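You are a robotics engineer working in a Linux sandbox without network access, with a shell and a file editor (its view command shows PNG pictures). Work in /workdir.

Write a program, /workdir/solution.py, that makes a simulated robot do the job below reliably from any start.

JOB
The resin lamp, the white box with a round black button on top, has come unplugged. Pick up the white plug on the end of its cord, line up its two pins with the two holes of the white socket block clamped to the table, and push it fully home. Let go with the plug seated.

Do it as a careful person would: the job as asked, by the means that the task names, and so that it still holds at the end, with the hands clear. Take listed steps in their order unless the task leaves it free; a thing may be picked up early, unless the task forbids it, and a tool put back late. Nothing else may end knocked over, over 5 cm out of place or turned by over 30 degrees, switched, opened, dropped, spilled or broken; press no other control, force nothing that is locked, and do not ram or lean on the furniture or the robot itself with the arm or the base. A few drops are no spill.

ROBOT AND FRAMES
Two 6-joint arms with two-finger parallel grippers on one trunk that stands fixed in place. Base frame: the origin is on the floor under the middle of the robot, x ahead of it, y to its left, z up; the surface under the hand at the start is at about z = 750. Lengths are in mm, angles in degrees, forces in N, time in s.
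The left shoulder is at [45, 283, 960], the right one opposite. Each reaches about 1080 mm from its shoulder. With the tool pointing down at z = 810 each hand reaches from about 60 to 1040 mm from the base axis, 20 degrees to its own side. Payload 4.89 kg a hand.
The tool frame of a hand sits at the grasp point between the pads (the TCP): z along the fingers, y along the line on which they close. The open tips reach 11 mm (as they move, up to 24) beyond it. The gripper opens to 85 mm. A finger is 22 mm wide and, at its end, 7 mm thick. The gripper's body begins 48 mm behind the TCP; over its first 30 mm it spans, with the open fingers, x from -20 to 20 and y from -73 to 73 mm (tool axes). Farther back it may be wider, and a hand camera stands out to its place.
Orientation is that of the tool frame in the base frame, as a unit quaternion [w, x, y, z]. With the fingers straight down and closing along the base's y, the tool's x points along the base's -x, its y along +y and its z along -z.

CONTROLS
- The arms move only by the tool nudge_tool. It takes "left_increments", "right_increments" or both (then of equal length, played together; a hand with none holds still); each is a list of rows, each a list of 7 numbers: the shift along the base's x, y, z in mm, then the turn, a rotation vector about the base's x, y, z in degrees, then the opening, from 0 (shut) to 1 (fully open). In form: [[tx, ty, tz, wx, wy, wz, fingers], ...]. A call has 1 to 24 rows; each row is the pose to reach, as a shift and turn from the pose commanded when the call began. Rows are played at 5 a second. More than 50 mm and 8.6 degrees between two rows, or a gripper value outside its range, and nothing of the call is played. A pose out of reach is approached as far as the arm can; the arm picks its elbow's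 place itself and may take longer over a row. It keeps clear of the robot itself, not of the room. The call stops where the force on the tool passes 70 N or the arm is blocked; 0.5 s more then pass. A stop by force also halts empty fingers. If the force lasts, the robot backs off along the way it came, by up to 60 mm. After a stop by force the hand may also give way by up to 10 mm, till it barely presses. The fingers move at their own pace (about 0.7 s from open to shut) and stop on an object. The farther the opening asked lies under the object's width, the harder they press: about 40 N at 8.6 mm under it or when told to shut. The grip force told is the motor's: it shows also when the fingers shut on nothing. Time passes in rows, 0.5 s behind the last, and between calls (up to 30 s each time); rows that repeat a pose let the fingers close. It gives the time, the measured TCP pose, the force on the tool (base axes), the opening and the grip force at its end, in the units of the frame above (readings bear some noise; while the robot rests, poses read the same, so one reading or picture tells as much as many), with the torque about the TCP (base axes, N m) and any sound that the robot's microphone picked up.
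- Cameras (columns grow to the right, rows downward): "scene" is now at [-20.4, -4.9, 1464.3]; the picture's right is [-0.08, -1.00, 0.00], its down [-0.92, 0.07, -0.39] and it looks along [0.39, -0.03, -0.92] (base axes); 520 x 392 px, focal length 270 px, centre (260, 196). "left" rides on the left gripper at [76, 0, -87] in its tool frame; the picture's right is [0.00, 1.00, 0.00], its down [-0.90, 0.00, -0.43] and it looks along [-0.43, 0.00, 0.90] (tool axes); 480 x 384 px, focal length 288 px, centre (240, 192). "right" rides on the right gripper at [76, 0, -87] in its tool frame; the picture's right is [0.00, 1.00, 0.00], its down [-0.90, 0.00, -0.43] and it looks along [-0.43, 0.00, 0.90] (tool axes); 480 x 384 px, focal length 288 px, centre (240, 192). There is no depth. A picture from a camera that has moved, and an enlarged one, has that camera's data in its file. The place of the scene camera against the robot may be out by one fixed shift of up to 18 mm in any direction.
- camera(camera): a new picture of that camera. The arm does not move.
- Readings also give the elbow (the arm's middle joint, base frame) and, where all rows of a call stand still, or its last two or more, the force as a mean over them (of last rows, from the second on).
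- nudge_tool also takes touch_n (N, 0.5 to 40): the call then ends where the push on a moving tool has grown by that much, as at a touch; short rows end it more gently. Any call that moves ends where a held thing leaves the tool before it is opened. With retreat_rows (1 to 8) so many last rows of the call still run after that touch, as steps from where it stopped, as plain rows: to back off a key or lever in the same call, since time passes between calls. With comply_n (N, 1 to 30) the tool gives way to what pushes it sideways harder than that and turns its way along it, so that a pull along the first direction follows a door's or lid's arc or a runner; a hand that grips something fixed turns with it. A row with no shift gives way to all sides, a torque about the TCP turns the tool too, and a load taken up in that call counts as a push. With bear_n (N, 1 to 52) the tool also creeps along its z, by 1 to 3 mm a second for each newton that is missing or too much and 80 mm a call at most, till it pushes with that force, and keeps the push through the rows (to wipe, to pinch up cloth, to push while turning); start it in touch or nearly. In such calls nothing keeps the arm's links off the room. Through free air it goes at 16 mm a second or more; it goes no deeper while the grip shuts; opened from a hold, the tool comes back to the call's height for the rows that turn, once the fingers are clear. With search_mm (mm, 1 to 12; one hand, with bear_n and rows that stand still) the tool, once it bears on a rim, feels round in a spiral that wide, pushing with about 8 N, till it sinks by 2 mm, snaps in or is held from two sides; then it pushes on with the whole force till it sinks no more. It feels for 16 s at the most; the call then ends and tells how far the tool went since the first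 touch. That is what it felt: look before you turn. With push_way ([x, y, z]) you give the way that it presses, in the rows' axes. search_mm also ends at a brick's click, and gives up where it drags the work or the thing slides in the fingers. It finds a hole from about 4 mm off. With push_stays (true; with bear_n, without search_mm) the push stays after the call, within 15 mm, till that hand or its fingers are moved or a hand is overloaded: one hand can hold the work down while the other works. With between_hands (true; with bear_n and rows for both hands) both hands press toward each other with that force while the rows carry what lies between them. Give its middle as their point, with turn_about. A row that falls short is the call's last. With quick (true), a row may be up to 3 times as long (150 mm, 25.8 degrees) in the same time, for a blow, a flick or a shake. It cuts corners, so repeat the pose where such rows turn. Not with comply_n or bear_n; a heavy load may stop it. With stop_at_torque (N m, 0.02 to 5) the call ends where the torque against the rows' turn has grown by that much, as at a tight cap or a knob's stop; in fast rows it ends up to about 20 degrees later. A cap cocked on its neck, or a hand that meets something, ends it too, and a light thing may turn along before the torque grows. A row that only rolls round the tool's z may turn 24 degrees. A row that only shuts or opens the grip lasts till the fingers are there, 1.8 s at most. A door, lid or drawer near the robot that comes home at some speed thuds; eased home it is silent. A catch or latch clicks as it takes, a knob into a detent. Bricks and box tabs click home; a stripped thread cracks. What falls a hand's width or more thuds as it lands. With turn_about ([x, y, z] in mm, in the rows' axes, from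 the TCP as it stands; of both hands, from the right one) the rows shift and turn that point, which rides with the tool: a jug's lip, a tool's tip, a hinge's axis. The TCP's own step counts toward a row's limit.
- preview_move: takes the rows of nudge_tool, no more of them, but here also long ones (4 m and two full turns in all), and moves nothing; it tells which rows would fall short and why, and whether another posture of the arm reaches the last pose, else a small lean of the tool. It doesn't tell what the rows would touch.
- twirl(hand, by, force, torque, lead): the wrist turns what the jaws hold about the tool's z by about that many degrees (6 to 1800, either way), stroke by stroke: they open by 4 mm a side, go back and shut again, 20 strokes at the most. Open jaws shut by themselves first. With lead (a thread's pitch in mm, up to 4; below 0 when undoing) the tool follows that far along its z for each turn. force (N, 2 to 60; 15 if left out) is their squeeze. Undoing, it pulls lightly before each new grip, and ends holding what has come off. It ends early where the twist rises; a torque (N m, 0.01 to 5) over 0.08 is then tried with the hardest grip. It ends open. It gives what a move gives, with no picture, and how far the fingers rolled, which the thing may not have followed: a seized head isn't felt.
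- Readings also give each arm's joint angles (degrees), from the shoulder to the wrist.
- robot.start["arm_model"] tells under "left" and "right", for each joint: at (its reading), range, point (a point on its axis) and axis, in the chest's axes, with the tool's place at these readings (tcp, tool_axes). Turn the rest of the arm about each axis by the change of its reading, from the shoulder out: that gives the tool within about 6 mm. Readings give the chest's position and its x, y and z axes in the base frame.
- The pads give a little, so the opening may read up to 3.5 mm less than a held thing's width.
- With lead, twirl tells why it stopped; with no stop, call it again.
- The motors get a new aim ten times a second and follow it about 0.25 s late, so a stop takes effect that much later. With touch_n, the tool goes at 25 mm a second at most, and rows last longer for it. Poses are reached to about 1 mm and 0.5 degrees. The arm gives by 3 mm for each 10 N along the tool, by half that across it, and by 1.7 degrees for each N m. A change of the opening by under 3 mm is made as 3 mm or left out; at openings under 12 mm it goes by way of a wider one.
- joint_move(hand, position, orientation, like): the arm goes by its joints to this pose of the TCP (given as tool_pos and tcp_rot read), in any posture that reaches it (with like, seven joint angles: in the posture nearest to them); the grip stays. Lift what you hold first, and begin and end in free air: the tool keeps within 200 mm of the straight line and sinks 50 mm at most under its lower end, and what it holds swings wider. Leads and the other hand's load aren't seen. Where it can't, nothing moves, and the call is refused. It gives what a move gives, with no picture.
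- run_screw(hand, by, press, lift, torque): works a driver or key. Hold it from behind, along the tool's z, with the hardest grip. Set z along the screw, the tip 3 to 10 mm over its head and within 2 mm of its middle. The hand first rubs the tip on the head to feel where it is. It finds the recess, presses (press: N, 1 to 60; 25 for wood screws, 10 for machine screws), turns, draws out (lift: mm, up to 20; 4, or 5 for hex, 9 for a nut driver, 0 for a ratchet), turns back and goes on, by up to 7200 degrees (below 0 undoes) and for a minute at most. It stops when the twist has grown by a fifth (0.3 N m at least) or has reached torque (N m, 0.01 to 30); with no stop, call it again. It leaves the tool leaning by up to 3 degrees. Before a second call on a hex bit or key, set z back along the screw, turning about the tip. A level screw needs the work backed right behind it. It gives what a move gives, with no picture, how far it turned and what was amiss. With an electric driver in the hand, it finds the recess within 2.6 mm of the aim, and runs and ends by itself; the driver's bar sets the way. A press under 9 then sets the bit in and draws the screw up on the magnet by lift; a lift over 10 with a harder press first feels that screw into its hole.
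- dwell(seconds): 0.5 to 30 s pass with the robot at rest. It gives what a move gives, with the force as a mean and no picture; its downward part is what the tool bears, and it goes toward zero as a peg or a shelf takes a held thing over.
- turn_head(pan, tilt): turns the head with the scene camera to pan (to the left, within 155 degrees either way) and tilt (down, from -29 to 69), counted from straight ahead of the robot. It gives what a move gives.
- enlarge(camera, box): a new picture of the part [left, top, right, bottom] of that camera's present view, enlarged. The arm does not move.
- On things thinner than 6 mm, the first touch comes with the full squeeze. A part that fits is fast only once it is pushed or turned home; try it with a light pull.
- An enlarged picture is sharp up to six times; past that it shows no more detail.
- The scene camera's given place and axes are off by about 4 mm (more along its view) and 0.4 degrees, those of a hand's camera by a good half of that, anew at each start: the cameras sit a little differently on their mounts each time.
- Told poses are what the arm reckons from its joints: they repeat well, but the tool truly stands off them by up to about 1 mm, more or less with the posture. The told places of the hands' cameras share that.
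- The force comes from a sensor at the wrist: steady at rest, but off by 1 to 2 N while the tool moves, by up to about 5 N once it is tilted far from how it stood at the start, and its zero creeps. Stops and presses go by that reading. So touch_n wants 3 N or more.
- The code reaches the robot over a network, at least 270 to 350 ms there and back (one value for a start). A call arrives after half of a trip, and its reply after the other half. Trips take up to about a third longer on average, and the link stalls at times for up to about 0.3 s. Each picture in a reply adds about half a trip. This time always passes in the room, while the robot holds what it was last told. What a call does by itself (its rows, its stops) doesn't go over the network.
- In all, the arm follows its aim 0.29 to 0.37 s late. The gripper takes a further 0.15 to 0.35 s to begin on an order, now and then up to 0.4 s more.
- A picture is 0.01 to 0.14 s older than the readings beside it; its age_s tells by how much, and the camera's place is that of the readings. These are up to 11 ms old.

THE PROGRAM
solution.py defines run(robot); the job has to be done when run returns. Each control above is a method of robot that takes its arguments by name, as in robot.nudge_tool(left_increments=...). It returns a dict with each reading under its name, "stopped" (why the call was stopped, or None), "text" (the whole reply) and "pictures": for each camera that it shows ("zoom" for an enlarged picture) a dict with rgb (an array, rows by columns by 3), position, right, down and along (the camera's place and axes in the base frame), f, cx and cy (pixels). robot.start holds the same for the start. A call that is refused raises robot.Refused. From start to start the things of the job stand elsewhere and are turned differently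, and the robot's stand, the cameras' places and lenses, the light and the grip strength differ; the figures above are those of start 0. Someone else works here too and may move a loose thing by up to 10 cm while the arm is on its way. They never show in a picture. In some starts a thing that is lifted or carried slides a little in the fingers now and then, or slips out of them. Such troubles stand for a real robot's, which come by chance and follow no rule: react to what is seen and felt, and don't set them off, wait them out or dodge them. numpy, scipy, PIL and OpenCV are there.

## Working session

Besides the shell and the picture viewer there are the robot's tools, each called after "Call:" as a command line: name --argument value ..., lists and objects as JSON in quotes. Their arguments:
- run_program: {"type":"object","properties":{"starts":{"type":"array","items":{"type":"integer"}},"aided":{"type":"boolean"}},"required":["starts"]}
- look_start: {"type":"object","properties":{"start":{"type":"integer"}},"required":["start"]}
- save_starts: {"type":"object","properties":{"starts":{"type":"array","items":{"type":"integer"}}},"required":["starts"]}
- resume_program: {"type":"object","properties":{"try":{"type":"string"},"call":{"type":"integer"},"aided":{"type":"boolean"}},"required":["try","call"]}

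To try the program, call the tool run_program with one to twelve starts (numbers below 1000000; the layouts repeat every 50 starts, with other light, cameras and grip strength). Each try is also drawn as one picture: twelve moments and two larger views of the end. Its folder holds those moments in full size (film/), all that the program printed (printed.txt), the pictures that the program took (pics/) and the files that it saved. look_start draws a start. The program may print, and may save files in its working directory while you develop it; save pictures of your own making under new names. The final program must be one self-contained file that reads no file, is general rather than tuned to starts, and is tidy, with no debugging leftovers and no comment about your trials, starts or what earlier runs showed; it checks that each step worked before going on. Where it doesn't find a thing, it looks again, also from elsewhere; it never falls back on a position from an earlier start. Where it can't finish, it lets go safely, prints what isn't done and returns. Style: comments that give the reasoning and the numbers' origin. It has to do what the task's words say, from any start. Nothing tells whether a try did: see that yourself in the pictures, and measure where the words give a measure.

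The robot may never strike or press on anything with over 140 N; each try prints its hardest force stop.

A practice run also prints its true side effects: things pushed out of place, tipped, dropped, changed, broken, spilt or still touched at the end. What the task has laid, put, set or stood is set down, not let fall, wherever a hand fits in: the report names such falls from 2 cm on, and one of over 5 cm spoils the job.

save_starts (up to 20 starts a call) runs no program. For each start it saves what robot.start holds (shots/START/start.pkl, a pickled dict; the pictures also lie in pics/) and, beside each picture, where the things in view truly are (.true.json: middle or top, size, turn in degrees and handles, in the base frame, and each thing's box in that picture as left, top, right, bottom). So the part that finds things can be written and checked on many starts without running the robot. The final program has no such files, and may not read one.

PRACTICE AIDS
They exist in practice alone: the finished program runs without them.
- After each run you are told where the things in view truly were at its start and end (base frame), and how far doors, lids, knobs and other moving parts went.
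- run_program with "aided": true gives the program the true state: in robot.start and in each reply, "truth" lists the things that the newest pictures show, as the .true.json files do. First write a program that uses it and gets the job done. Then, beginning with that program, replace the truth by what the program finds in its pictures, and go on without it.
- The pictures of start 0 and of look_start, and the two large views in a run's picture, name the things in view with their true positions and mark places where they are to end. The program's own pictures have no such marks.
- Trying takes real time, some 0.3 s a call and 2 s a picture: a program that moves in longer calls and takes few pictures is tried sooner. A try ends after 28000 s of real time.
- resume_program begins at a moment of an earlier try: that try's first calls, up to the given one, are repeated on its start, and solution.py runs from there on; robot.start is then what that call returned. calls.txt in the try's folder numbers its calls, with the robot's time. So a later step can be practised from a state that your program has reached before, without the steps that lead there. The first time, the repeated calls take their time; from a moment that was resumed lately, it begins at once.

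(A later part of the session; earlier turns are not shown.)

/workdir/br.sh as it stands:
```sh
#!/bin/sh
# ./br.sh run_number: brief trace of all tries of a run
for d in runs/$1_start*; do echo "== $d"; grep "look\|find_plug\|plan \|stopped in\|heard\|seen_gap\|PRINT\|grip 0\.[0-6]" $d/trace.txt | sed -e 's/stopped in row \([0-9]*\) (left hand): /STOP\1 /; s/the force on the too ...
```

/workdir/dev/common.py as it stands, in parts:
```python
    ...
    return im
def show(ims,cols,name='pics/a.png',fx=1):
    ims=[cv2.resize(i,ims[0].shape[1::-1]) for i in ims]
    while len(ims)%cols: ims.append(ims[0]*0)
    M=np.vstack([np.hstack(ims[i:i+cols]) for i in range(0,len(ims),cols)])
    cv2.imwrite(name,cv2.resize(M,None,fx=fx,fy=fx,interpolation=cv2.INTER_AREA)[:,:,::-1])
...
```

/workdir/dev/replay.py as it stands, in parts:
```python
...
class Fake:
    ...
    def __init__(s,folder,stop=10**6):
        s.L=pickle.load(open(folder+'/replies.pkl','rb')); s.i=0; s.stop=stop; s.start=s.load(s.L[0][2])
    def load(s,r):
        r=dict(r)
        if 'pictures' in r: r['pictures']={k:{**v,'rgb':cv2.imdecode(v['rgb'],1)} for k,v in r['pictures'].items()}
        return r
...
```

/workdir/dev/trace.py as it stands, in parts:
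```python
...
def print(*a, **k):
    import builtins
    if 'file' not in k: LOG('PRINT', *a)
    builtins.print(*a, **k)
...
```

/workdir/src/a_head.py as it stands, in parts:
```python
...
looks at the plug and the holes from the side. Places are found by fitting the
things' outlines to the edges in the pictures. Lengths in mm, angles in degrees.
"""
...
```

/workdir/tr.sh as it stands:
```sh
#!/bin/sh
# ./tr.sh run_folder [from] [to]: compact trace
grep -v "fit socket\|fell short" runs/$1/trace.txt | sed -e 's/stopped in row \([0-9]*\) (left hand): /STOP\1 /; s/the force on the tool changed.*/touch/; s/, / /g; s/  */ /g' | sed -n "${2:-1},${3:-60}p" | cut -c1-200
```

Call:
run_program --starts '[24,3,5,18,19,2]'

```text
start 24: the program ran to its end; ended at 1354 s after 727 calls; force stops 0; side effects: none; picture: runs/013_start24/film.png
truly, at the start (base frame, mm): resin lamp plug middle [489.0, -165.0, 770.0], turned -34.0 degrees; socket middle [255.0, 60.0, 782.0], turned 90.0 degrees; clay roller crank middle [584.0, 193.0, 874.0], turned to 0.0 degrees (shut 0.0, open 360.0); back roller middle [556.0, 145.0, 855.0], turned to 0.0 degrees (shut 0.0, open 360.0); rinsing cup middle [625.0, -272.0, 788.0], turned 90.0 degrees; yellow clay ball middle [584.0, -350.0, 763.0]; resin pot lid middle [478.0, -309.0, 779.0], turned 90.0 degrees; green paint pot lid middle [501.0, -369.0, 779.0], turned 90.0 degrees; green paint pot middle [501.0, -369.0, 765.0], turned 90.0 degrees; clay disc middle [690.0, -320.0, 754.0], turned 90.0 degrees; blue paint pot lid middle [472.0, -438.0, 779.0], turned 90.0 degrees; clay disc middle [690.0, -390.0, 754.0], turned 90.0 degrees; blue paint pot middle [472.0, -438.0, 765.0], turned 90.0 degrees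; resin lamp button middle [390.0, -140.0, 843.0], slid to -0.0 (shut 0.0, open 2.0); red paint pot lid middle [512.0, -492.0, 779.0], turned 90.0 degrees; red paint pot middle [512.0, -492.0, 765.0], turned 90.0 degrees
truly, at the end (base frame, mm): resin lamp plug middle [255.0, 61.0, 801.0], turned -90.0 degrees; socket middle [255.0, 60.0, 782.0], turned 90.0 degrees; back roller middle [556.0, 145.0, 855.0], turned to 0.0 degrees (shut 0.0, open 360.0); clay roller crank middle [584.0, 193.0, 874.0], turned to 0.0 degrees (shut 0.0, open 360.0); sponge middle [565.0, -35.0, 766.0]; pink polymer clay slab middle [690.0, -30.0, 754.0], turned 96.0 degrees; blue paint pot lid middle [472.0, -438.0, 779.0], turned 90.0 degrees; red paint pot lid middle [512.0, -492.0, 779.0], turned 90.0 degrees; paint brush middle [326.0, -584.0, 837.0], turned 90.0 degrees; green paint pot lid middle [501.0, -369.0, 779.0], turned 90.0 degrees; yellow paint pot lid middle [485.0, -550.0, 779.0], turned 90.0 degrees; banding wheel plate middle [335.0, -415.0, 800.0], turned to -0.0 degrees (shut 0.0, open 360.0); blue paint pot middle [472.0, -438.0, 765.0], turned 90.0 degrees; paint brush middle [291.0, -556.0, 837.0], turned 90.0 degrees; red paint pot middle [512.0, -492.0, 765.0], turned 90.0 degrees; resin lamp button middle [358.0, -115.0, 843.0], slid to -0.0 (shut 0.0, open 2.0)
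truly, parts that move: clay roller crank turns from 0 (shut) to 360 (open) degrees: 0 at the start, 0 to 0 on the way, 0 at the end; back roller turns from 0 (shut) to 360 (open) degrees: 0 at the start, 0 to 0 on the way, 0 at the end; resin lamp button slides from 0 (shut) to 2 (open) mm: -0 at the start, -0 to -0 on the way, -0 at the end; banding wheel plate turns from 0 (shut) to 360 (open) degrees: -0 at the start, -0 to -0 on the way, -0 at the end; resin lamp drawer slides from 0 (shut) to 100 (open) mm: 0 at the start, 0 to 0 on the way, 0 at the end
Starting over: the plug did not go fully home.
Starting over: the plug was not found.
Starting over: the plug was not found.
Starting over: the plug was not found.
Starting over: the plug was not found.
Starting over: the plug was not found.
The plug is not in the socket: all attempts are used up.

start 3: the program ran to its end; ended at 161 s after 97 calls; force stops 0; side effects: none; picture: runs/013_start3/film.png
truly, at the start (base frame, mm): resin lamp plug middle [303.0, -17.0, 771.0], turned -17.0 degrees; socket middle [305.0, 60.0, 782.0], turned 90.0 degrees; clay roller crank middle [634.0, 193.0, 874.0], turned to 0.0 degrees (shut 0.0, open 360.0); rinsing cup middle [675.0, -272.0, 788.0], turned 90.0 degrees; back roller middle [606.0, 145.0, 855.0], turned to 0.0 degrees (shut 0.0, open 360.0); resin pot lid middle [528.0, -309.0, 779.0], turned 90.0 degrees; resin lamp middle [405.0, -190.0, 795.0], turned 90.0 degrees; resin lamp drawer middle [442.0, -190.0, 774.0], slid to 0.0 (shut 0.0, open 100.0); green paint pot lid middle [551.0, -369.0, 779.0], turned 90.0 degrees; yellow clay ball middle [634.0, -350.0, 763.0]; green paint pot middle [551.0, -369.0, 765.0], turned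 90.0 degrees; sponge middle [615.0, -35.0, 766.0]; blue paint pot lid middle [522.0, -438.0, 779.0], turned 90.0 degrees; clay disc middle [739.0, -321.0, 754.0], turned 90.0 degrees; resin lamp cord middle [339.0, -80.0, 803.0]; blue paint pot middle [522.0, -438.0, 765.0], turned 90.0 degrees
truly, at the end (base frame, mm): resin lamp plug middle [305.0, 60.0, 796.0], turned -90.0 degrees; socket middle [305.0, 60.0, 782.0], turned 90.0 degrees; resin lamp button middle [414.0, -125.0, 843.0], slid to -0.0 (shut 0.0, open 2.0); resin lamp middle [389.0, -181.0, 795.0], turned 101.0 degrees; resin lamp cord middle [300.0, -13.0, 811.0]; banding wheel plate middle [385.0, -415.0, 800.0], turned to -0.0 degrees (shut 0.0, open 360.0); back roller middle [606.0, 145.0, 855.0], turned to 0.0 degrees (shut 0.0, open 360.0); banding wheel middle [385.0, -415.0, 770.0], turned 90.0 degrees; sponge middle [615.0, -35.0, 766.0]; clay roller crank middle [634.0, 193.0, 874.0], turned to 0.0 degrees (shut 0.0, open 360.0); rinsing cup middle [675.0, -272.0, 788.0], turned 90.0 degrees; yellow clay ball middle [634.0, -350.0, 763.0]
truly, parts that move: clay roller crank turns from 0 (shut) to 360 (open) degrees: 0 at the start, 0 to 0 on the way, 0 at the end; back roller turns from 0 (shut) to 360 (open) degrees: 0 at the start, 0 to 0 on the way, 0 at the end; resin lamp drawer slides from 0 (shut) to 100 (open) mm: 0 at the start, 0 to 0 on the way, 0 at the end; banding wheel plate turns from 0 (shut) to 360 (open) degrees: -0 at the start, -0 to -0 on the way, -0 at the end; resin lamp button slides from 0 (shut) to 2 (open) mm: -0 at the start, -0 to -0 on the way, -0 at the end
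The plug is home.

start 5: the program ran to its end; ended at 945 s after 539 calls; force stops 0; side effects: none; picture: runs/013_start5/film.png
truly, at the start (base frame, mm): resin lamp plug middle [358.0, 28.0, 768.0], turned -91.0 degrees; socket middle [305.0, 110.0, 782.0], turned 90.0 degrees; resin lamp button middle [440.0, -90.0, 843.0], slid to -0.0 (shut 0.0, open 2.0); clay roller crank middle [634.0, 243.0, 874.0], turned to 0.0 degrees (shut 0.0, open 360.0); resin lamp middle [405.0, -140.0, 795.0], turned 90.0 degrees; resin lamp drawer middle [442.0, -140.0, 774.0], slid to 0.0 (shut 0.0, open 100.0); sponge middle [615.0, 15.0, 766.0]; resin pot lid middle [528.0, -259.0, 779.0], turned 90.0 degrees; rinsing cup middle [675.0, -222.0, 788.0], turned 90.0 degrees; back roller middle [606.0, 195.0, 855.0], turned to 0.0 degrees (shut 0.0, open 360.0); resin pot middle [528.0, -259.0, 765.0], turned 90.0 degrees; green paint pot lid middle [551.0, -319.0, 779.0], turned 90.0 degrees; yellow clay ball middle [634.0, -300.0, 763.0]; green paint pot middle [551.0, -319.0, 765.0], turned 90.0 degrees; pink polymer clay slab middle [740.0, 20.0, 754.0], turned 96.0 degrees; resin lamp cord middle [313.0, -3.0, 779.0]
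truly, at the end (base frame, mm): resin lamp plug middle [316.0, 103.0, 811.0], turned -57.0 degrees; socket middle [305.0, 110.0, 782.0], turned 90.0 degrees; paint brush middle [376.0, -535.0, 837.0], turned 90.0 degrees; back roller middle [606.0, 195.0, 855.0], turned to 0.0 degrees (shut 0.0, open 360.0); paint brush middle [341.0, -506.0, 837.0], turned 90.0 degrees; clay roller crank middle [634.0, 243.0, 874.0], turned to 0.0 degrees (shut 0.0, open 360.0); paint brush middle [334.0, -550.0, 838.0], turned 91.0 degrees; banding wheel plate middle [385.0, -365.0, 800.0], turned to -0.0 degrees (shut 0.0, open 360.0); yellow paint pot lid middle [535.0, -500.0, 779.0], turned 90.0 degrees; blue paint pot lid middle [522.0, -388.0, 779.0], turned 90.0 degrees; red paint pot lid middle [562.0, -442.0, 779.0], turned 90.0 degrees; cone modelling tool middle [547.0, -627.0, 826.0], turned 129.0 degrees; ball modelling tool middle [537.0, -634.0, 825.0], turned 116.0 degrees; resin lamp button middle [440.0, -90.0, 843.0], slid to -0.0 (shut 0.0, open 2.0); yellow paint pot middle [535.0, -500.0, 765.0], turned 90.0 degrees; brush cup middle [350.0, -530.0, 795.0], turned 90.0 degrees
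truly, parts that move: resin lamp button slides from 0 (shut) to 2 (open) mm: -0 at the start, -0 to -0 on the way, -0 at the end; clay roller crank turns from 0 (shut) to 360 (open) degrees: 0 at the start, 0 to 0 on the way, 0 at the end; resin lamp drawer slides from 0 (shut) to 100 (open) mm: 0 at the start, 0 to 0 on the way, 0 at the end; back roller turns from 0 (shut) to 360 (open) degrees: 0 at the start, 0 to 0 on the way, 0 at the end; banding wheel plate turns from 0 (shut) to 360 (open) degrees: -0 at the start, -0 to -0 on the way, -0 at the end
Starting over: the plug slipped out of the fingers.
Starting over: the plug did not stay in the socket.
Starting over: the plug was not found.
Starting over: the plug was not found.
Starting over: the plug was not found.
Starting over: the plug was not found.
The plug is not in the socket: all attempts are used up.

start 18: the program ran to its end; ended at 133 s after 68 calls; force stops 0; side effects: none; picture: runs/013_start18/film.png
truly, at the start (base frame, mm): resin lamp plug middle [338.0, 174.0, 771.0], turned -100.0 degrees; socket middle [255.0, 110.0, 782.0], turned 90.0 degrees; resin lamp button middle [390.0, -90.0, 843.0], slid to -0.0 (shut 0.0, open 2.0); back roller middle [556.0, 195.0, 855.0], turned to 0.0 degrees (shut 0.0, open 360.0); sponge middle [565.0, 15.0, 766.0]; clay roller crank middle [584.0, 243.0, 874.0], turned to 0.0 degrees (shut 0.0, open 360.0); pink polymer clay slab middle [690.0, 20.0, 754.0], turned 96.0 degrees; rinsing cup middle [625.0, -222.0, 788.0], turned 90.0 degrees; resin lamp middle [355.0, -140.0, 795.0], turned 90.0 degrees; resin lamp drawer middle [392.0, -140.0, 774.0], slid to 0.0 (shut 0.0, open 100.0); resin pot lid middle [478.0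, -259.0, 779.0], turned 90.0 degrees; resin pot middle [478.0, -259.0, 765.0], turned 90.0 degrees; resin lamp cord middle [291.0, 76.0, 784.0]; yellow clay ball middle [584.0, -300.0, 763.0]; green paint pot lid middle [501.0, -319.0, 779.0], turned 90.0 degrees; clay disc middle [690.0, -270.0, 754.0], turned 90.0 degrees
truly, at the end (base frame, mm): resin lamp plug middle [255.0, 110.0, 796.0], turned -90.0 degrees; socket middle [255.0, 110.0, 782.0], turned 90.0 degrees; resin lamp middle [349.0, -120.0, 795.0], turned 91.0 degrees; resin lamp button middle [383.0, -70.0, 843.0], slid to -0.0 (shut 0.0, open 2.0); resin lamp cord middle [239.0, 40.0, 796.0]; resin pot lid middle [478.0, -259.0, 779.0], turned 90.0 degrees; banding wheel plate middle [335.0, -365.0, 800.0], turned to -0.0 degrees (shut 0.0, open 360.0); back roller middle [556.0, 195.0, 855.0], turned to 0.0 degrees (shut 0.0, open 360.0); banding wheel middle [335.0, -365.0, 770.0], turned 90.0 degrees; clay roller crank middle [584.0, 243.0, 874.0], turned to 0.0 degrees (shut 0.0, open 360.0); sponge middle [565.0, 15.0, 766.0]; green paint pot lid middle [501.0, -319.0, 779.0], turned 90.0 degrees; rinsing cup middle [625.0, -222.0, 788.0], turned 90.0 degrees; yellow clay ball middle [584.0, -300.0, 763.0]
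truly, parts that move: resin lamp button slides from 0 (shut) to 2 (open) mm: -0 at the start, -0 to -0 on the way, -0 at the end; back roller turns from 0 (shut) to 360 (open) degrees: 0 at the start, 0 to 0 on the way, 0 at the end; clay roller crank turns from 0 (shut) to 360 (open) degrees: 0 at the start, 0 to 0 on the way, 0 at the end; resin lamp drawer slides from 0 (shut) to 100 (open) mm: 0 at the start, 0 to 0 on the way, 0 at the end; banding wheel plate turns from 0 (shut) to 360 (open) degrees: -0 at the start, -0 to -0 on the way, -0 at the end
The plug is home.

start 19: the program ran to its end; ended at 140 s after 73 calls; force stops 0; side effects: none; picture: runs/013_start19/film.png
truly, at the start (base frame, mm): resin lamp plug middle [498.0, 34.0, 767.0], turned 120.0 degrees; socket middle [305.0, 110.0, 782.0], turned 90.0 degrees; clay roller crank middle [634.0, 243.0, 874.0], turned to 0.0 degrees (shut 0.0, open 360.0); resin lamp button middle [440.0, -90.0, 843.0], slid to -0.0 (shut 0.0, open 2.0); back roller middle [606.0, 195.0, 855.0], turned to 0.0 degrees (shut 0.0, open 360.0); sponge middle [615.0, 15.0, 766.0]; resin lamp middle [405.0, -140.0, 795.0], turned 90.0 degrees; resin lamp drawer middle [442.0, -140.0, 774.0], slid to 0.0 (shut 0.0, open 100.0); resin lamp cord middle [461.0, 46.0, 759.0]; rinsing cup middle [675.0, -222.0, 788.0], turned 90.0 degrees; resin pot lid middle [528.0, -259.0, 779.0], turned 90.0 degrees; resin pot middle [528.0, -259.0, 765.0], turned 90.0 degrees; pink polymer clay slab middle [740.0, 20.0, 754.0], turned 96.0 degrees; green paint pot lid middle [551.0, -319.0, 779.0], turned 90.0 degrees; yellow clay ball middle [634.0, -300.0, 763.0]; green paint pot middle [551.0, -319.0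, 765.0], turned 90.0 degrees
truly, at the end (base frame, mm): resin lamp plug middle [305.0, 110.0, 795.0], turned -90.0 degrees; socket middle [305.0, 110.0, 782.0], turned 90.0 degrees; resin lamp button middle [440.0, -90.0, 843.0], slid to -0.0 (shut 0.0, open 2.0); resin lamp middle [405.0, -140.0, 795.0], turned 90.0 degrees; resin lamp cord middle [309.0, 36.0, 791.0]; resin lamp drawer middle [442.0, -140.0, 774.0], slid to 0.0 (shut 0.0, open 100.0); banding wheel plate middle [385.0, -365.0, 800.0], turned to -0.0 degrees (shut 0.0, open 360.0); back roller middle [606.0, 195.0, 855.0], turned to 0.0 degrees (shut 0.0, open 360.0); banding wheel middle [385.0, -365.0, 770.0], turned 90.0 degrees; sponge middle [615.0, 15.0, 766.0]; clay roller crank middle [634.0, 243.0, 874.0], turned to 0.0 degrees (shut 0.0, open 360.0); rinsing cup middle [675.0, -222.0, 788.0], turned 90.0 degrees; yellow clay ball middle [634.0, -300.0, 763.0]
truly, parts that move: clay roller crank turns from 0 (shut) to 360 (open) degrees: 0 at the start, 0 to 0 on the way, 0 at the end; resin lamp button slides from 0 (shut) to 2 (open) mm: -0 at the start, -0 to -0 on the way, -0 at the end; back roller turns from 0 (shut) to 360 (open) degrees: 0 at the start, 0 to 0 on the way, 0 at the end; resin lamp drawer slides from 0 (shut) to 100 (open) mm: 0 at the start, 0 to 0 on the way, 0 at the end; banding wheel plate turns from 0 (shut) to 360 (open) degrees: -0 at the start, -0 to -0 on the way, -0 at the end
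The plug is home.

start 2: the program ran to its end; ended at 129 s after 66 calls; force stops 0; side effects: none; picture: runs/013_start2/film.png
truly, at the start (base frame, mm): resin lamp plug middle [402.0, -93.0, 771.0], turned -135.0 degrees; socket middle [255.0, 10.0, 782.0], turned 90.0 degrees; clay roller crank middle [584.0, 143.0, 874.0], turned to 0.0 degrees (shut 0.0, open 360.0); back roller middle [556.0, 95.0, 855.0], turned to 0.0 degrees (shut 0.0, open 360.0); rinsing cup middle [625.0, -322.0, 788.0], turned 90.0 degrees; resin pot lid middle [478.0, -359.0, 779.0], turned 90.0 degrees; resin lamp button middle [390.0, -190.0, 843.0], slid to -0.0 (shut 0.0, open 2.0); green paint pot lid middle [501.0, -419.0, 779.0], turned 90.0 degrees; yellow clay ball middle [584.0, -400.0, 763.0]; green paint pot middle [501.0, -419.0, 765.0], turned 90.0 degrees; clay disc middle [690.0, -370.0, 754.0], turned 90.0 degrees; sponge middle [565.0, -85.0, 766.0]; resin lamp middle [355.0, -240.0, 795.0], turned 90.0 degrees; blue paint pot lid middle [472.0, -488.0, 779.0], turned 90.0 degrees; clay disc middle [690.0, -440.0, 754.0], turned 90.0 degrees; resin lamp drawer middle [392.0, -240.0, 774.0], slid to 0.0 (shut 0.0, open 100.0)
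truly, at the end (base frame, mm): resin lamp plug middle [255.0, 10.0, 796.0], turned -90.0 degrees; socket middle [255.0, 10.0, 782.0], turned 90.0 degrees; resin lamp button middle [384.0, -187.0, 843.0], slid to -0.0 (shut 0.0, open 2.0); resin lamp middle [351.0, -238.0, 795.0], turned 93.0 degrees; resin lamp cord middle [242.0, -65.0, 777.0]; resin lamp drawer middle [389.0, -236.0, 774.0], slid to 0.0 (shut 0.0, open 100.0); banding wheel plate middle [335.0, -465.0, 800.0], turned to -0.0 degrees (shut 0.0, open 360.0); resin pot lid middle [478.0, -359.0, 779.0], turned 90.0 degrees; back roller middle [556.0, 95.0, 855.0], turned to 0.0 degrees (shut 0.0, open 360.0); banding wheel middle [335.0, -465.0, 770.0], turned 90.0 degrees; clay roller crank middle [584.0, 143.0, 874.0], turned to 0.0 degrees (shut 0.0, open 360.0); sponge middle [565.0, -85.0, 766.0]; green paint pot lid middle [501.0, -419.0, 779.0], turned 90.0 degrees; green paint pot middle [501.0, -419.0, 765.0], turned 90.0 degrees; rinsing cup middle [625.0, -322.0, 788.0], turned 90.0 degrees; yellow clay ball middle [584.0, -400.0, 763.0]
truly, parts that move: clay roller crank turns from 0 (shut) to 360 (open) degrees: 0 at the start, 0 to 0 on the way, 0 at the end; back roller turns from 0 (shut) to 360 (open) degrees: 0 at the start, 0 to 0 on the way, 0 at the end; resin lamp button slides from 0 (shut) to 2 (open) mm: -0 at the start, -0 to -0 on the way, -0 at the end; resin lamp drawer slides from 0 (shut) to 100 (open) mm: 0 at the start, 0 to 0 on the way, 0 at the end; banding wheel plate turns from 0 (shut) to 360 (open) degrees: -0 at the start, -0 to -0 on the way, -0 at the end
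The plug is home.
```

```bash
cd /workdir && ./br.sh 013 22 | grep -v "look .* 0\.[0-5]"
```

```text
== runs/013_start18
 35.7 look [339. 174. 783.] 1.0
 62.8 found [338.2 174.2 780.4] hd-99.6 z[-0.1 -1.6] 0.85
 62.8 plan caught False 318 bulge -97 w 36.0 58.0 cost 7.0 0.0 tips [ 0. 7. -6.] pick [ 1.6 -0.1 -9.6] place [ 0. -0. 0.1] cord -180 True
 118.2 #58 l 10 {'touch_n': 7} [261.0 109.7 833.6] F [-1.5 -1.3 -6.0] w 36.1 36.7 STOP10 touch
 122.0 #61 l 8 {'bear_n': 40 } [261.1 109.5 822.4] F [-10.9 7.8 39.0] w 36.1 37.0 ['heard: snap']
 126.7 seen_gap -0.16
 126.7 PRINT The plug is home.
== runs/013_start19
 32.5 look [503. 37. 774.] 0.98
 60.0 found [503.7 37. 772.9] hd119.3 z[32.2 17.9] 0.78
 60.0 plan caught False 318 bulge -185 w 36.0 58.0 cost 24.0 0.0 tips [ 1. 4.9 -5.6] pick [ -1.1 21.8 -155.8] place [-9.6 20.1 -1.8] cord -180 True
 112.4 #56 l 10 {'touch_n': 7} [316.8 111.7 837.2] F [0.3 1.1 -1.2] w 36.7 39.9 STOP9 touch
 120.8 seen_gap 2.72
 127.1 #65 l 11 {'touch_n': 5} [306.1 109.8 842.8] F [0.1 0.4 0.7] w 0.0 32.2 STOP11 touch
 129.6 #66 l 8 {'bear_n': 42 } [305.9 109.1 840.9] F [-6.2 3.7 41.8] w 0.0 29.9 ['heard: snap']
 133.8 seen_gap -0.22
 133.8 PRINT The plug is home.
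== runs/013_start2
 33.5 look [402. -93. 781.] 0.97
 58.5 found [401.8 -93.4 780.2] hd-135.2 z[ 0.4 -1.6] 0.87
 58.5 plan caught False 318 bulge -83 w 40.0 62.0 cost 15.0 0.0 tips [-17.4 0. -6. ] pick [ 1.6 0.4 44.8] place [-0. -0. 90.1] cord -180 True
 114.9 #56 l 10 {'touch_n': 7} [254.8 27.1 834.0] F [1.8 -3.0 -4.5] w 40.1 31.5 STOP9 touch
 118.4 #59 l 8 {'bear_n': 40 } [255.2 26.6 820.6] F [-6.4 6.7 36.2] w 40.1 32.0 ['heard: snap']
 122.8 seen_gap -0.36
 122.8 PRINT The plug is home.
== runs/013_start24
 34.2 look [522. 279. 755.] 0.63
 34.2 look [ 493. -164. 780.] 0.91
 62.0 found [ 491. -163.1 778.6] hd-33.8 z[11.9 17.5] 0.95
 62.0 plan caught False 312 bulge 77 w 40.0 62.0 cost 15.0 0.0 tips [17.4 0. -6. ] pick [-17.9 12.2 -33.8] place [ -0. 0. -89.9] cord -180 True
 131.7 #61 l 10 {'touch_n': 7} [254.7 43.3 834.4] F [1.6 0.7 -2.9] w 40.0 39.1 STOP10 touch
 140.4 seen_gap 6.23
 148.5 #70 l 11 {'touch_n': 5} [254.8 59.2 847.4] F [1.0 0.2 1.3] w 0.0 30.5 STOP11 touch
 155.2 seen_gap 5.59
 161.4 #77 l 11 {'touch_n': 5} [254.4 59.3 847.5] F [1.2 -0.4 1.5] w 0.0 27.5 STOP11 touch
 168.1 seen_gap 5.82
 173.8 #84 l 11 {'touch_n': 5} [254.7 59.6 846.3] F [0.9 1.0 1.8] w 0.0 30.8 STOP11 touch
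 180.6 PRINT Starting over: the plug did not go fully home.
 197.9 look [ 381. -114. 768.] 0.72
 197.9 look [522. 276. 760.] 0.6
 197.9 look [589. 256. 784.] 0.65
 197.9 look [596. 116. 788.] 0.65
 235.6 found [ 383.3 -110.4 738.7] hd136.4 z[-54.7 -13. ] 0.33
== runs/013_start3
 30.0 look [305. -18. 785.] 1.0
 54.7 found [301.5 -17.4 780.6] hd-17.6 z[-2.5 -4.8] 0.68
 79.6 look [303. -17. 784.] 1.0
 104.1 found [301.5 -17.4 780.7] hd-17.4 z[-0.8 -5.3] 0.8
 104.1 plan caught False 312 bulge -59 w 36.0 58.0 cost 0.0 0.0 tips [ 0. 0. -6.] pick [ 5.3 -0.8 -107.4] place [ 0. 0. -180.2] cord 180 True
 147.8 #87 l 10 {'touch_n': 7} [303.6 60.1 835.2] F [0.6 -0.2 -2.2] w 36.0 39.5 STOP9 touch
 151.4 #90 l 8 {'bear_n': 40 } [304.2 59.7 822.6] F [-2.5 5.3 37.9] w 36.0 39.3 ['heard: snap']
 155.4 seen_gap -0.19
 155.4 PRINT The plug is home.
== runs/013_start5
 31.4 look [354. 27. 776.] 0.98
 56.9 found [352.6 27.6 776. ] hd-91.4 z[-32.1 0.8] 0.97
 56.9 plan caught False 318 bulge -110 w 40.0 48.0 cost 28.5 18.1 tips [18.9 0. -1.2] pick [-16.8 -32.8 -96. ] place [-15. 0. -90.] cord 180 True
 83.0 #44 l 7 {'touch_n': 7} [339.8 16.0 850.8] F [-0.5 -0.1 0.4] w 28.9 0.8 STOP5 the held thing left the tool; the commanded pose is now the 
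 83.0 PRINT Starting over: the plug slipped out of the fingers.
 94.9 look [359. 39. 775.] 0.99
 120.8 found [358. 39.6 775.3] hd-90.6 z[-34.1 0.6] 0.89
 120.8 plan caught False 312 bulge -102 w 36.0 58.0 cost 24.0 14.5 tips [ 1. 4.9 -5.6] pick [-10. -16. -5.4] place [-9.6 20.1 -1.8] cord 180 True
 155.4 grip 0.55 slid [-0.3 -0.9 -3.3] [ -6.9 -21.8 2.5] tips [-5.7 -8.6 39. ] tilt [ 7.1 16.1] hd -85.5 
 163.2 grip 0.51 slid [-0.3 -0.9 -3.3] [ -6.9 -21.8 2.5] tips [-5.7 -8.6 39. ] tilt [ 7.1 16.1] hd -85.5 side
 166.8 #85 l 4 {'touch_n': 14} [318.6 104.2 856.2] F [1.7 -1.4 0.9] w 37.2 43.5 STOP4 touch
 166.8 grip 0.35 slid [-0.3 -0.9 -3.3] [ -6.9 -21.8 2.5] tips [ 0. -3. 12.3] tilt [1.9 3.5] hd -89.2 side
 169.4 #88 l 2 {'touch_n': 14} [319.1 102.4 855.5] F [1.6 -1.2 0.5] w 37.2 43.9 STOP2 touch
 169.4 grip 0.33 slid [-0.3 -0.9 -3.3] [ -6.9 -21.8 2.5] tips [ 1.6 -3.6 11.4] tilt [0.7 2.1] hd -89.3 side
 172.2 #91 l 2 {'touch_n': 14} [319.6 101.2 854.9] F [1.3 -0.7 -0.6] w 36.9 44.1 STOP2 touch
 172.2 grip 0.36 slid [-0.3 -0.9 -3.3] [ -6.9 -21.8 2.5] tips [ 2.3 -3.9 10.8] tilt [0.5 1.3] hd -90.0 side
 175.1 #94 l 2 {'touch_n': 14} [318.5 102.4 854.3] F [1.0 -0.9 0.0] w 36.9 43.8 STOP2 touch
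 175.1 grip 0.37 slid [-0.3 -0.9 -3.3] [ -6.9 -21.8 2.5] tips [ 1.9 -2.5 10. ] tilt [-0.3 1. ] hd -89.6 side
 178.0 #97 l 2 {'touch_n': 14} [319.8 102.0 853.7] F [0.4 -1.4 0.0] w 36.9 43.3 STOP2 touch
 178.0 grip 0.4 slid [-0.3 -0.9 -3.3] [ -6.9 -21.8 2.5] tips [ 2.8 -2.7 9.6] tilt [0.2 0.8] hd -89.8 side
 180.8 #100 l 10 {'touch_n': 7} [320.3 101.7 853.4] F [0.6 -1.2 -0.7] w 36.4 44.3 STOP4 touch
 198.3 grip 0.34 slid [-0.3 -0.9 -3.3] [ -6.9 -21.8 2.5] tips [ 4.5 -2. 9. ] tilt [0.1 0.8] hd -90.7 side
```

View /workdir/runs/013_start18/film.png

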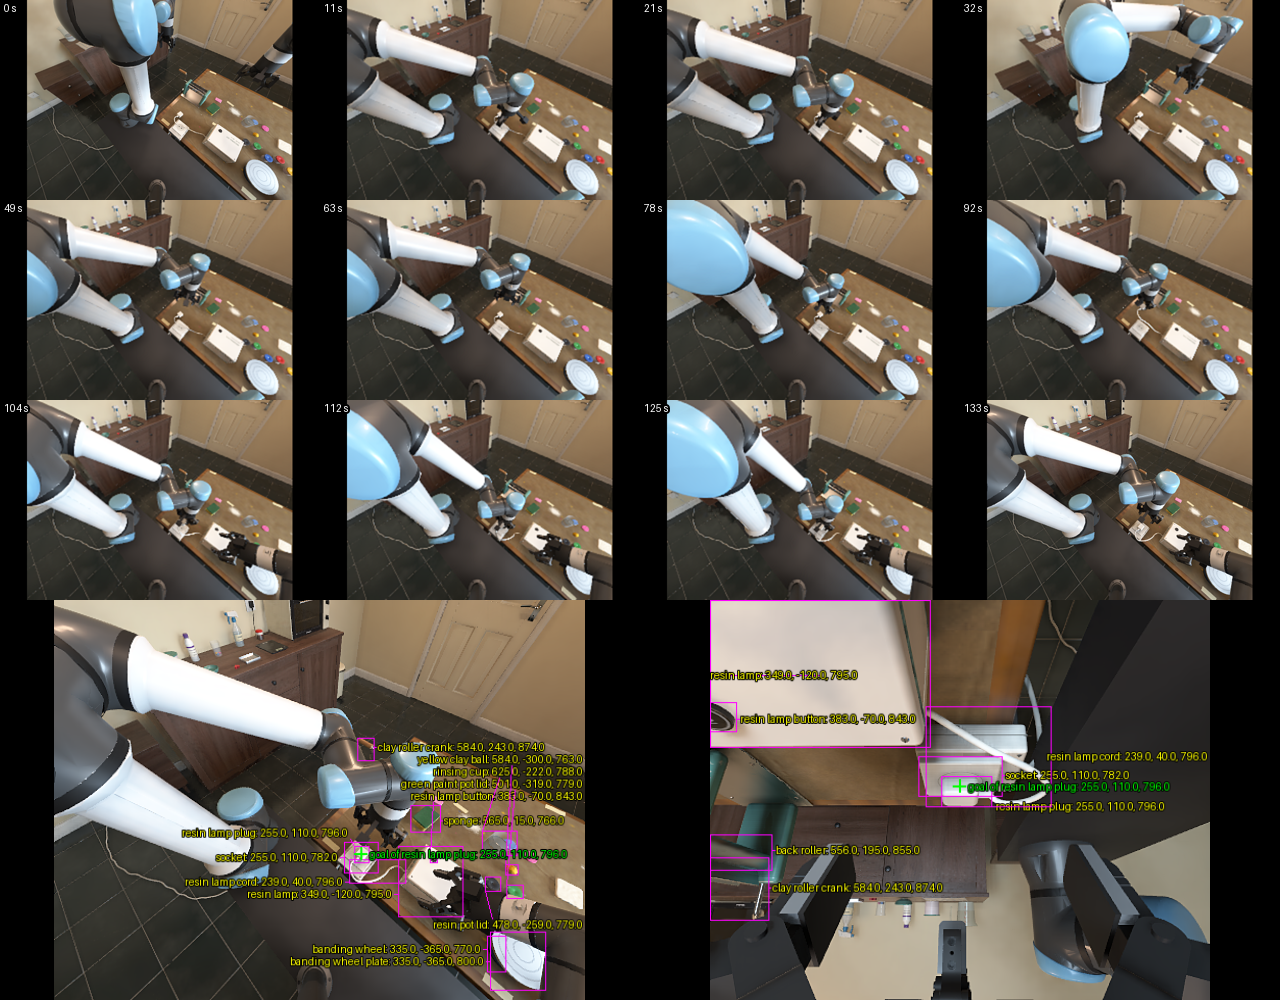

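```bash
cd /workdir && cat > dev/pics.py <<'E'
"""python dev/pics.py folder call call ...: montage of the pictures of those calls (from replies.pkl)"""
import pickle,sys,cv2,numpy as np
L=pickle.load(open('runs/'+sys.argv[1]+'/replies.pkl','rb')); ims=[]
if len(sys.argv)==2: print([(i,n[0],k.get('camera','')[:1]) for i,(n,k,r) in enumerate(L) if r.get('pictures')][:80]); sys.exit()
for a in sys.argv[2:]:
    i,_,c=a.partition(':'); P=L[int(i)][2]['pictures']; im=cv2.imdecode(P[c or list(P)[0]]['rgb'],1)[:,:,::-1]
    im=cv2.resize(im,(420,336),interpolation=cv2.INTER_AREA); cv2.putText(im,a,(4,16),0,.6,(0,255,255),2); ims.append(im)
while len(ims)%3: ims.append(ims[0]*0)
cv2.imwrite('pics/a.png',np.vstack([np.hstack(ims[i:i+3]) for i in range(0,len(ims),3)]))
E
python dev/pics.py 013_start24 | cut -c1-900; ./tr.sh 013_start24 9 34;  ./tr.sh 013_start5 5 30
```

```text
[(0, 's', ''), (2, 'c', 's'), (3, 'e', 's'), (5, 'c', 'l'), (6, 'e', 'l'), (8, 'c', 'l'), (9, 'e', 'l'), (11, 'c', 'l'), (12, 'e', 'l'), (14, 'c', 'l'), (15, 'e', 'l'), (18, 'c', 'l'), (19, 'e', 'l'), (20, 'e', 'l'), (22, 'c', 'l'), (23, 'e', 'l'), (25, 'c', 'l'), (27, 'c', 'l'), (28, 'e', 'l'), (30, 'c', 'l'), (32, 'c', 'l'), (33, 'e', 'l'), (35, 'c', 'l'), (37, 'c', 'l'), (38, 'e', 'l'), (42, 'e', 'l'), (45, 'e', 'l'), (47, 'e', 'l'), (50, 'e', 'l'), (53, 'e', 'l'), (54, 'e', 'r'), (56, 'e', 'l'), (57, 'e', 'r'), (59, 'e', 'l'), (60, 'e', 'r'), (62, 'e', 'l'), (63, 'e', 'r'), (67, 'e', 'r'), (68, 'e', 'l'), (74, 'e', 'r'), (75, 'e', 'l'), (81, 'e', 'r'), (82, 'e', 'l'), (93, 'c', 'l'), (94, 'e', 'l'), (95, 'e', 'l'), (96, 'e', 'l'), (97, 'e', 'l'), (98, 'e', 'l'), (99, 'e', 'l'), (100, 'e', 'l'), (101, 'e', 'l'), (103, 'c', 'l'), (104, 'e', 'l'), (106, 'c', 'l'), (108, 'c', 'l'), (109,
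 88.4 #44 l 1 {} [508.5 -166.4 795.2] F [-0.2 0.3 1.9] T [0.07 -0.04 0.08] w 40.0 39.3 
 88.4 grip 0.95 slid [ 1. 0.5 -0.7] [-0.4 0.5 0.5] tips [ 229. -231.5 -42.5] tilt [13. 17.5] hd -33.9 
 94.4 #46 l 9 {'touch_n': 7} [508.6 -166.6 900.8] F [-0.4 0.1 -1.3] T [0.06 -0.05 0.02] w 40.0 39.6 
 94.4 grip 0.95 slid [ 0.9 0.3 -0.7] [-0.6 0.3 0.3] tips [ 229.1 -232.1 63.1] tilt [12.8 17.8] hd -34.0 
 108.7 #48 l 22 {'touch_n': 7} [288.4 17.1 905.1] F [1.3 -0.8 -1.2] T [-0.09 0.03 0.03] w 40.0 39.5 
 111.6 #49 l 4 {'touch_n': 7} [254.5 43.0 904.5] F [1.3 -1.2 -1.1] T [-0.02 0.04 0.03] w 40.0 39.0 
 111.6 grip 0.92 slid [ 1.5 -0.3 -0.8] [-1. 0.7 0.3] tips [-0.4 -0.4 63.1] tilt [ 0.3 -0.3] hd -90.2 
 120.4 #52 r 4 {'touch_n': 6} [252.6 -132.7 923.9] F [0.1 0.8 1.6] T [-0.27 0.03 0.08] w 85.3 0.1 
 120.4 grip 0.92 slid [ 1.5 -0.2 -0.8] [-1.4 0.4 0.1] tips [-0.6 -0.6 63.1] tilt [ 0.8 -0. ] hd -90.4 side
 125.1 #55 l 5 {'touch_n': 14} [254.3 43.5 845.3] F [0.4 -0.2 0.0] T [-0.03 0.01 0.04] w 40.0 39.7 
 125.1 grip 0.92 slid [ 1.8 -0.3 -1.7] [-0.8 -0.9 0.5] tips [-0.2 -1.2 3. ] tilt [-0.4 1.3] hd -89.5 side
 127.7 #58 l 2 {'touch_n': 14} [254.8 44.0 846.0] F [0.5 0.0 0.2] T [-0.07 0.02 0.03] w 40.0 39.3 
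 127.7 grip 0.88 slid [ 2. 0.1 -1.3] [-1.5 -1.1 0.2] tips [0.3 0. 4.4] tilt [0.5 0.3] hd -90.3 side
 131.7 #61 l 10 {'touch_n': 7} [254.7 43.3 834.4] F [1.6 0.7 -2.9] T [-0.06 -0.01 0.04] w 40.0 39.1 STOP10 touch
 131.7 grip 0.9 slid [ 2.1 -0.1 -0.7] [-1.2 -1.4 0.3] tips [ 0.3 -0.9 -6.6] tilt [0.1 0.6] hd -90.1 side
 135.5 #64 l 8 {'bear_n': 40 'push_way': [0 0 -1]} [255.0 42.6 827.6] F [-5.1 4.6 37.1] T [0.4 0.41 0.06] w 40.0 39.6 
 140.4 seen_gap 6.23
 145.4 #69 l 14 {} [254.5 59.2 872.5] F [0.3 -0.2 0.3] T [0.02 0.04 0.0] w 0.0 29.4 
 148.5 #70 l 11 {'touch_n': 5} [254.8 59.2 847.4] F [1.0 0.2 1.3] T [0.01 0.05 0.03] w 0.0 30.5 STOP11 touch
 151.1 #71 l 8 {'bear_n': 42 'push_way': [0 0 -1]} [255.4 59.1 845.3] F [-5.6 8.0 41.2] T [0.16 0.4 0.01] w 0.0 30.0 
 153.1 #72 l 5 {} [254.5 59.9 883.5] F [0.1 0.3 -0.3] T [-0.05 0.02 0.0] w 0.0 30.1 
 155.2 seen_gap 5.59
 158.4 #76 l 2 {} [255.1 59.4 871.8] F [0.0 -0.1 0.5] T [0.02 0.0 0.02] w 0.0 28.0 
 161.4 #77 l 11 {'touch_n': 5} [254.4 59.3 847.5] F [1.2 -0.4 1.5] T [-0.02 0.1 0.03] w 0.0 27.5 STOP11 touch
 164.1 #78 l 8 {'bear_n': 42 'push_way': [0 0 -1]} [255.0 58.7 845.4] F [-5.9 4.8 41.4] T [0.12 0.45 -0.02] w 0.0 29.7 
 166.1 #79 l 5 {} [254.5 61.0 882.2] F [0.5 0.0 0.0] T [0.0 0.07 -0.02] w 0.0 28.4 
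 73.2 #39 l 9 {'touch_n': 6} [308.8 31.0 841.6] F [-1.3 -0.2 0.4] T [0.03 -0.15 0.05] w 48.4 0.0 
 73.2 fit plug_outlines 0.97 [-1. 0.9 0.3] 
 77.2 #41 l 7 {'touch_n': 6} [339.2 16.0 793.2] F [-1.1 -0.3 0.3] T [0.05 -0.12 0.06] w 48.4 0.1 
 79.3 #42 l 1 {} [339.1 16.1 793.5] F [-0.7 0.0 0.4] T [0.01 -0.06 0.02] w 40.0 43.4 
 79.3 grip 0.88 slid [ 0.1 -0.1 -0.2] [ 1.4 -0.3 0.3] tips [ 64. -82.1 -42. ] tilt [-33.5 1.8] hd -91.8 
 83.0 #44 l 7 {'touch_n': 7} [339.8 16.0 850.8] F [-0.5 -0.1 0.4] T [0.02 -0.04 -0.02] w 28.9 0.8 STOP5 the held thing left the tool; the commanded pose is now the 
 83.0 PRINT Starting over: the plug slipped out of the fingers.
 94.9 look [359. 39. 775.] 0.99
 120.8 find_plug [359.5 39. 775.4] [358. 39.6 775.3] hd-90.6 z[-34.1 0.6] 0.89
 120.8 plan caught False 312 bulge -102 w 36.0 58.0 cost 24.0 14.5 tips [ 1. 4.9 -5.6] pick [-10. -16. -5.4] place [-9.6 20.1 -1.8] cord 180 True
 139.2 #72 l 8 {'touch_n': 6} [342.1 52.7 852.7] F [-0.5 -0.1 0.4] T [0.03 -0.06 0.01] w 58.5 0.1 
 139.2 fit plug_outlines 0.95 [-1.3 0.9 0.3] 
 143.3 #74 l 7 {'touch_n': 6} [357.6 44.1 795.9] F [-0.1 -0.2 0.1] T [0.04 -0.03 0.01] w 58.5 0.0 
 145.7 #75 l 1 {} [357.6 43.8 796.9] F [-1.3 -1.0 3.4] T [0.12 -0.12 0.05] w 37.2 40.6 
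 145.7 grip 0.95 slid [-0.5 0.6 -1.7] [ 1.2 -1.6 -0.1] tips [ 71.8 -70. -41.9] tilt [-35.1 2.9] hd -92.1 
 150.6 #77 l 7 {'touch_n': 7} [358.0 44.2 877.4] F [-0.1 -0.3 -1.3] T [0.04 -0.11 0.02] w 37.2 40.3 
 150.6 grip 0.95 slid [-0.3 0.4 -1.9] [ 1. -5.6 -0.4] tips [ 71.8 -71.8 38.4] tilt [-34.6 6.8] hd -94.7 
 155.4 #79 l 8 {'touch_n': 7} [317.8 110.4 880.6] F [1.7 0.3 -2.6] T [-0.17 0.17 0.13] w 37.2 43.8 
 155.4 grip 0.55 slid [-0.3 -0.9 -3.3] [ -6.9 -21.8 2.5] tips [-5.7 -8.6 39. ] tilt [ 7.1 16.1] hd -85.5 
 163.2 #82 r 4 {'touch_n': 6} [304.6 -82.3 923.3] F [-1.6 1.9 -1.0] T [-0.13 -0.19 -0.17] w 85.3 0.0 
 163.2 grip 0.51 slid [-0.3 -0.9 -3.3] [ -6.9 -21.8 2.5] tips [-5.7 -8.6 39. ] tilt [ 7.1 16.1] hd -85.5 side
 166.8 #85 l 4 {'touch_n': 14} [318.6 104.2 856.2] F [1.7 -1.4 0.9] T [-0.03 0.04 0.1] w 37.2 43.5 STOP4 touch
 166.8 grip 0.35 slid [-0.3 -0.9 -3.3] [ -6.9 -21.8 2.5] tips [ 0. -3. 12.3] tilt [1.9 3.5] hd -89.2 side
 169.4 #88 l 2 {'touch_n': 14} [319.1 102.4 855.5] F [1.6 -1.2 0.5] T [-0.02 0.07 0.1] w 37.2 43.9 STOP2 touch
 169.4 grip 0.33 slid [-0.3 -0.9 -3.3] [ -6.9 -21.8 2.5] tips [ 1.6 -3.6 11.4] tilt [0.7 2.1] hd -89.3 side
 172.2 #91 l 2 {'touch_n': 14} [319.6 101.2 854.9] F [1.3 -0.7 -0.6] T [0.01 0.07 0.09] w 36.9 44.1 STOP2 touch
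```

```bash
cd /workdir && python dev/pics.py 013_start24 18 53 54 60 67 68 && cp pics/a.png pics/b.png && python dev/pics.py 013_start5 76 78 80 84 86 87
```

```text
(no output)
```

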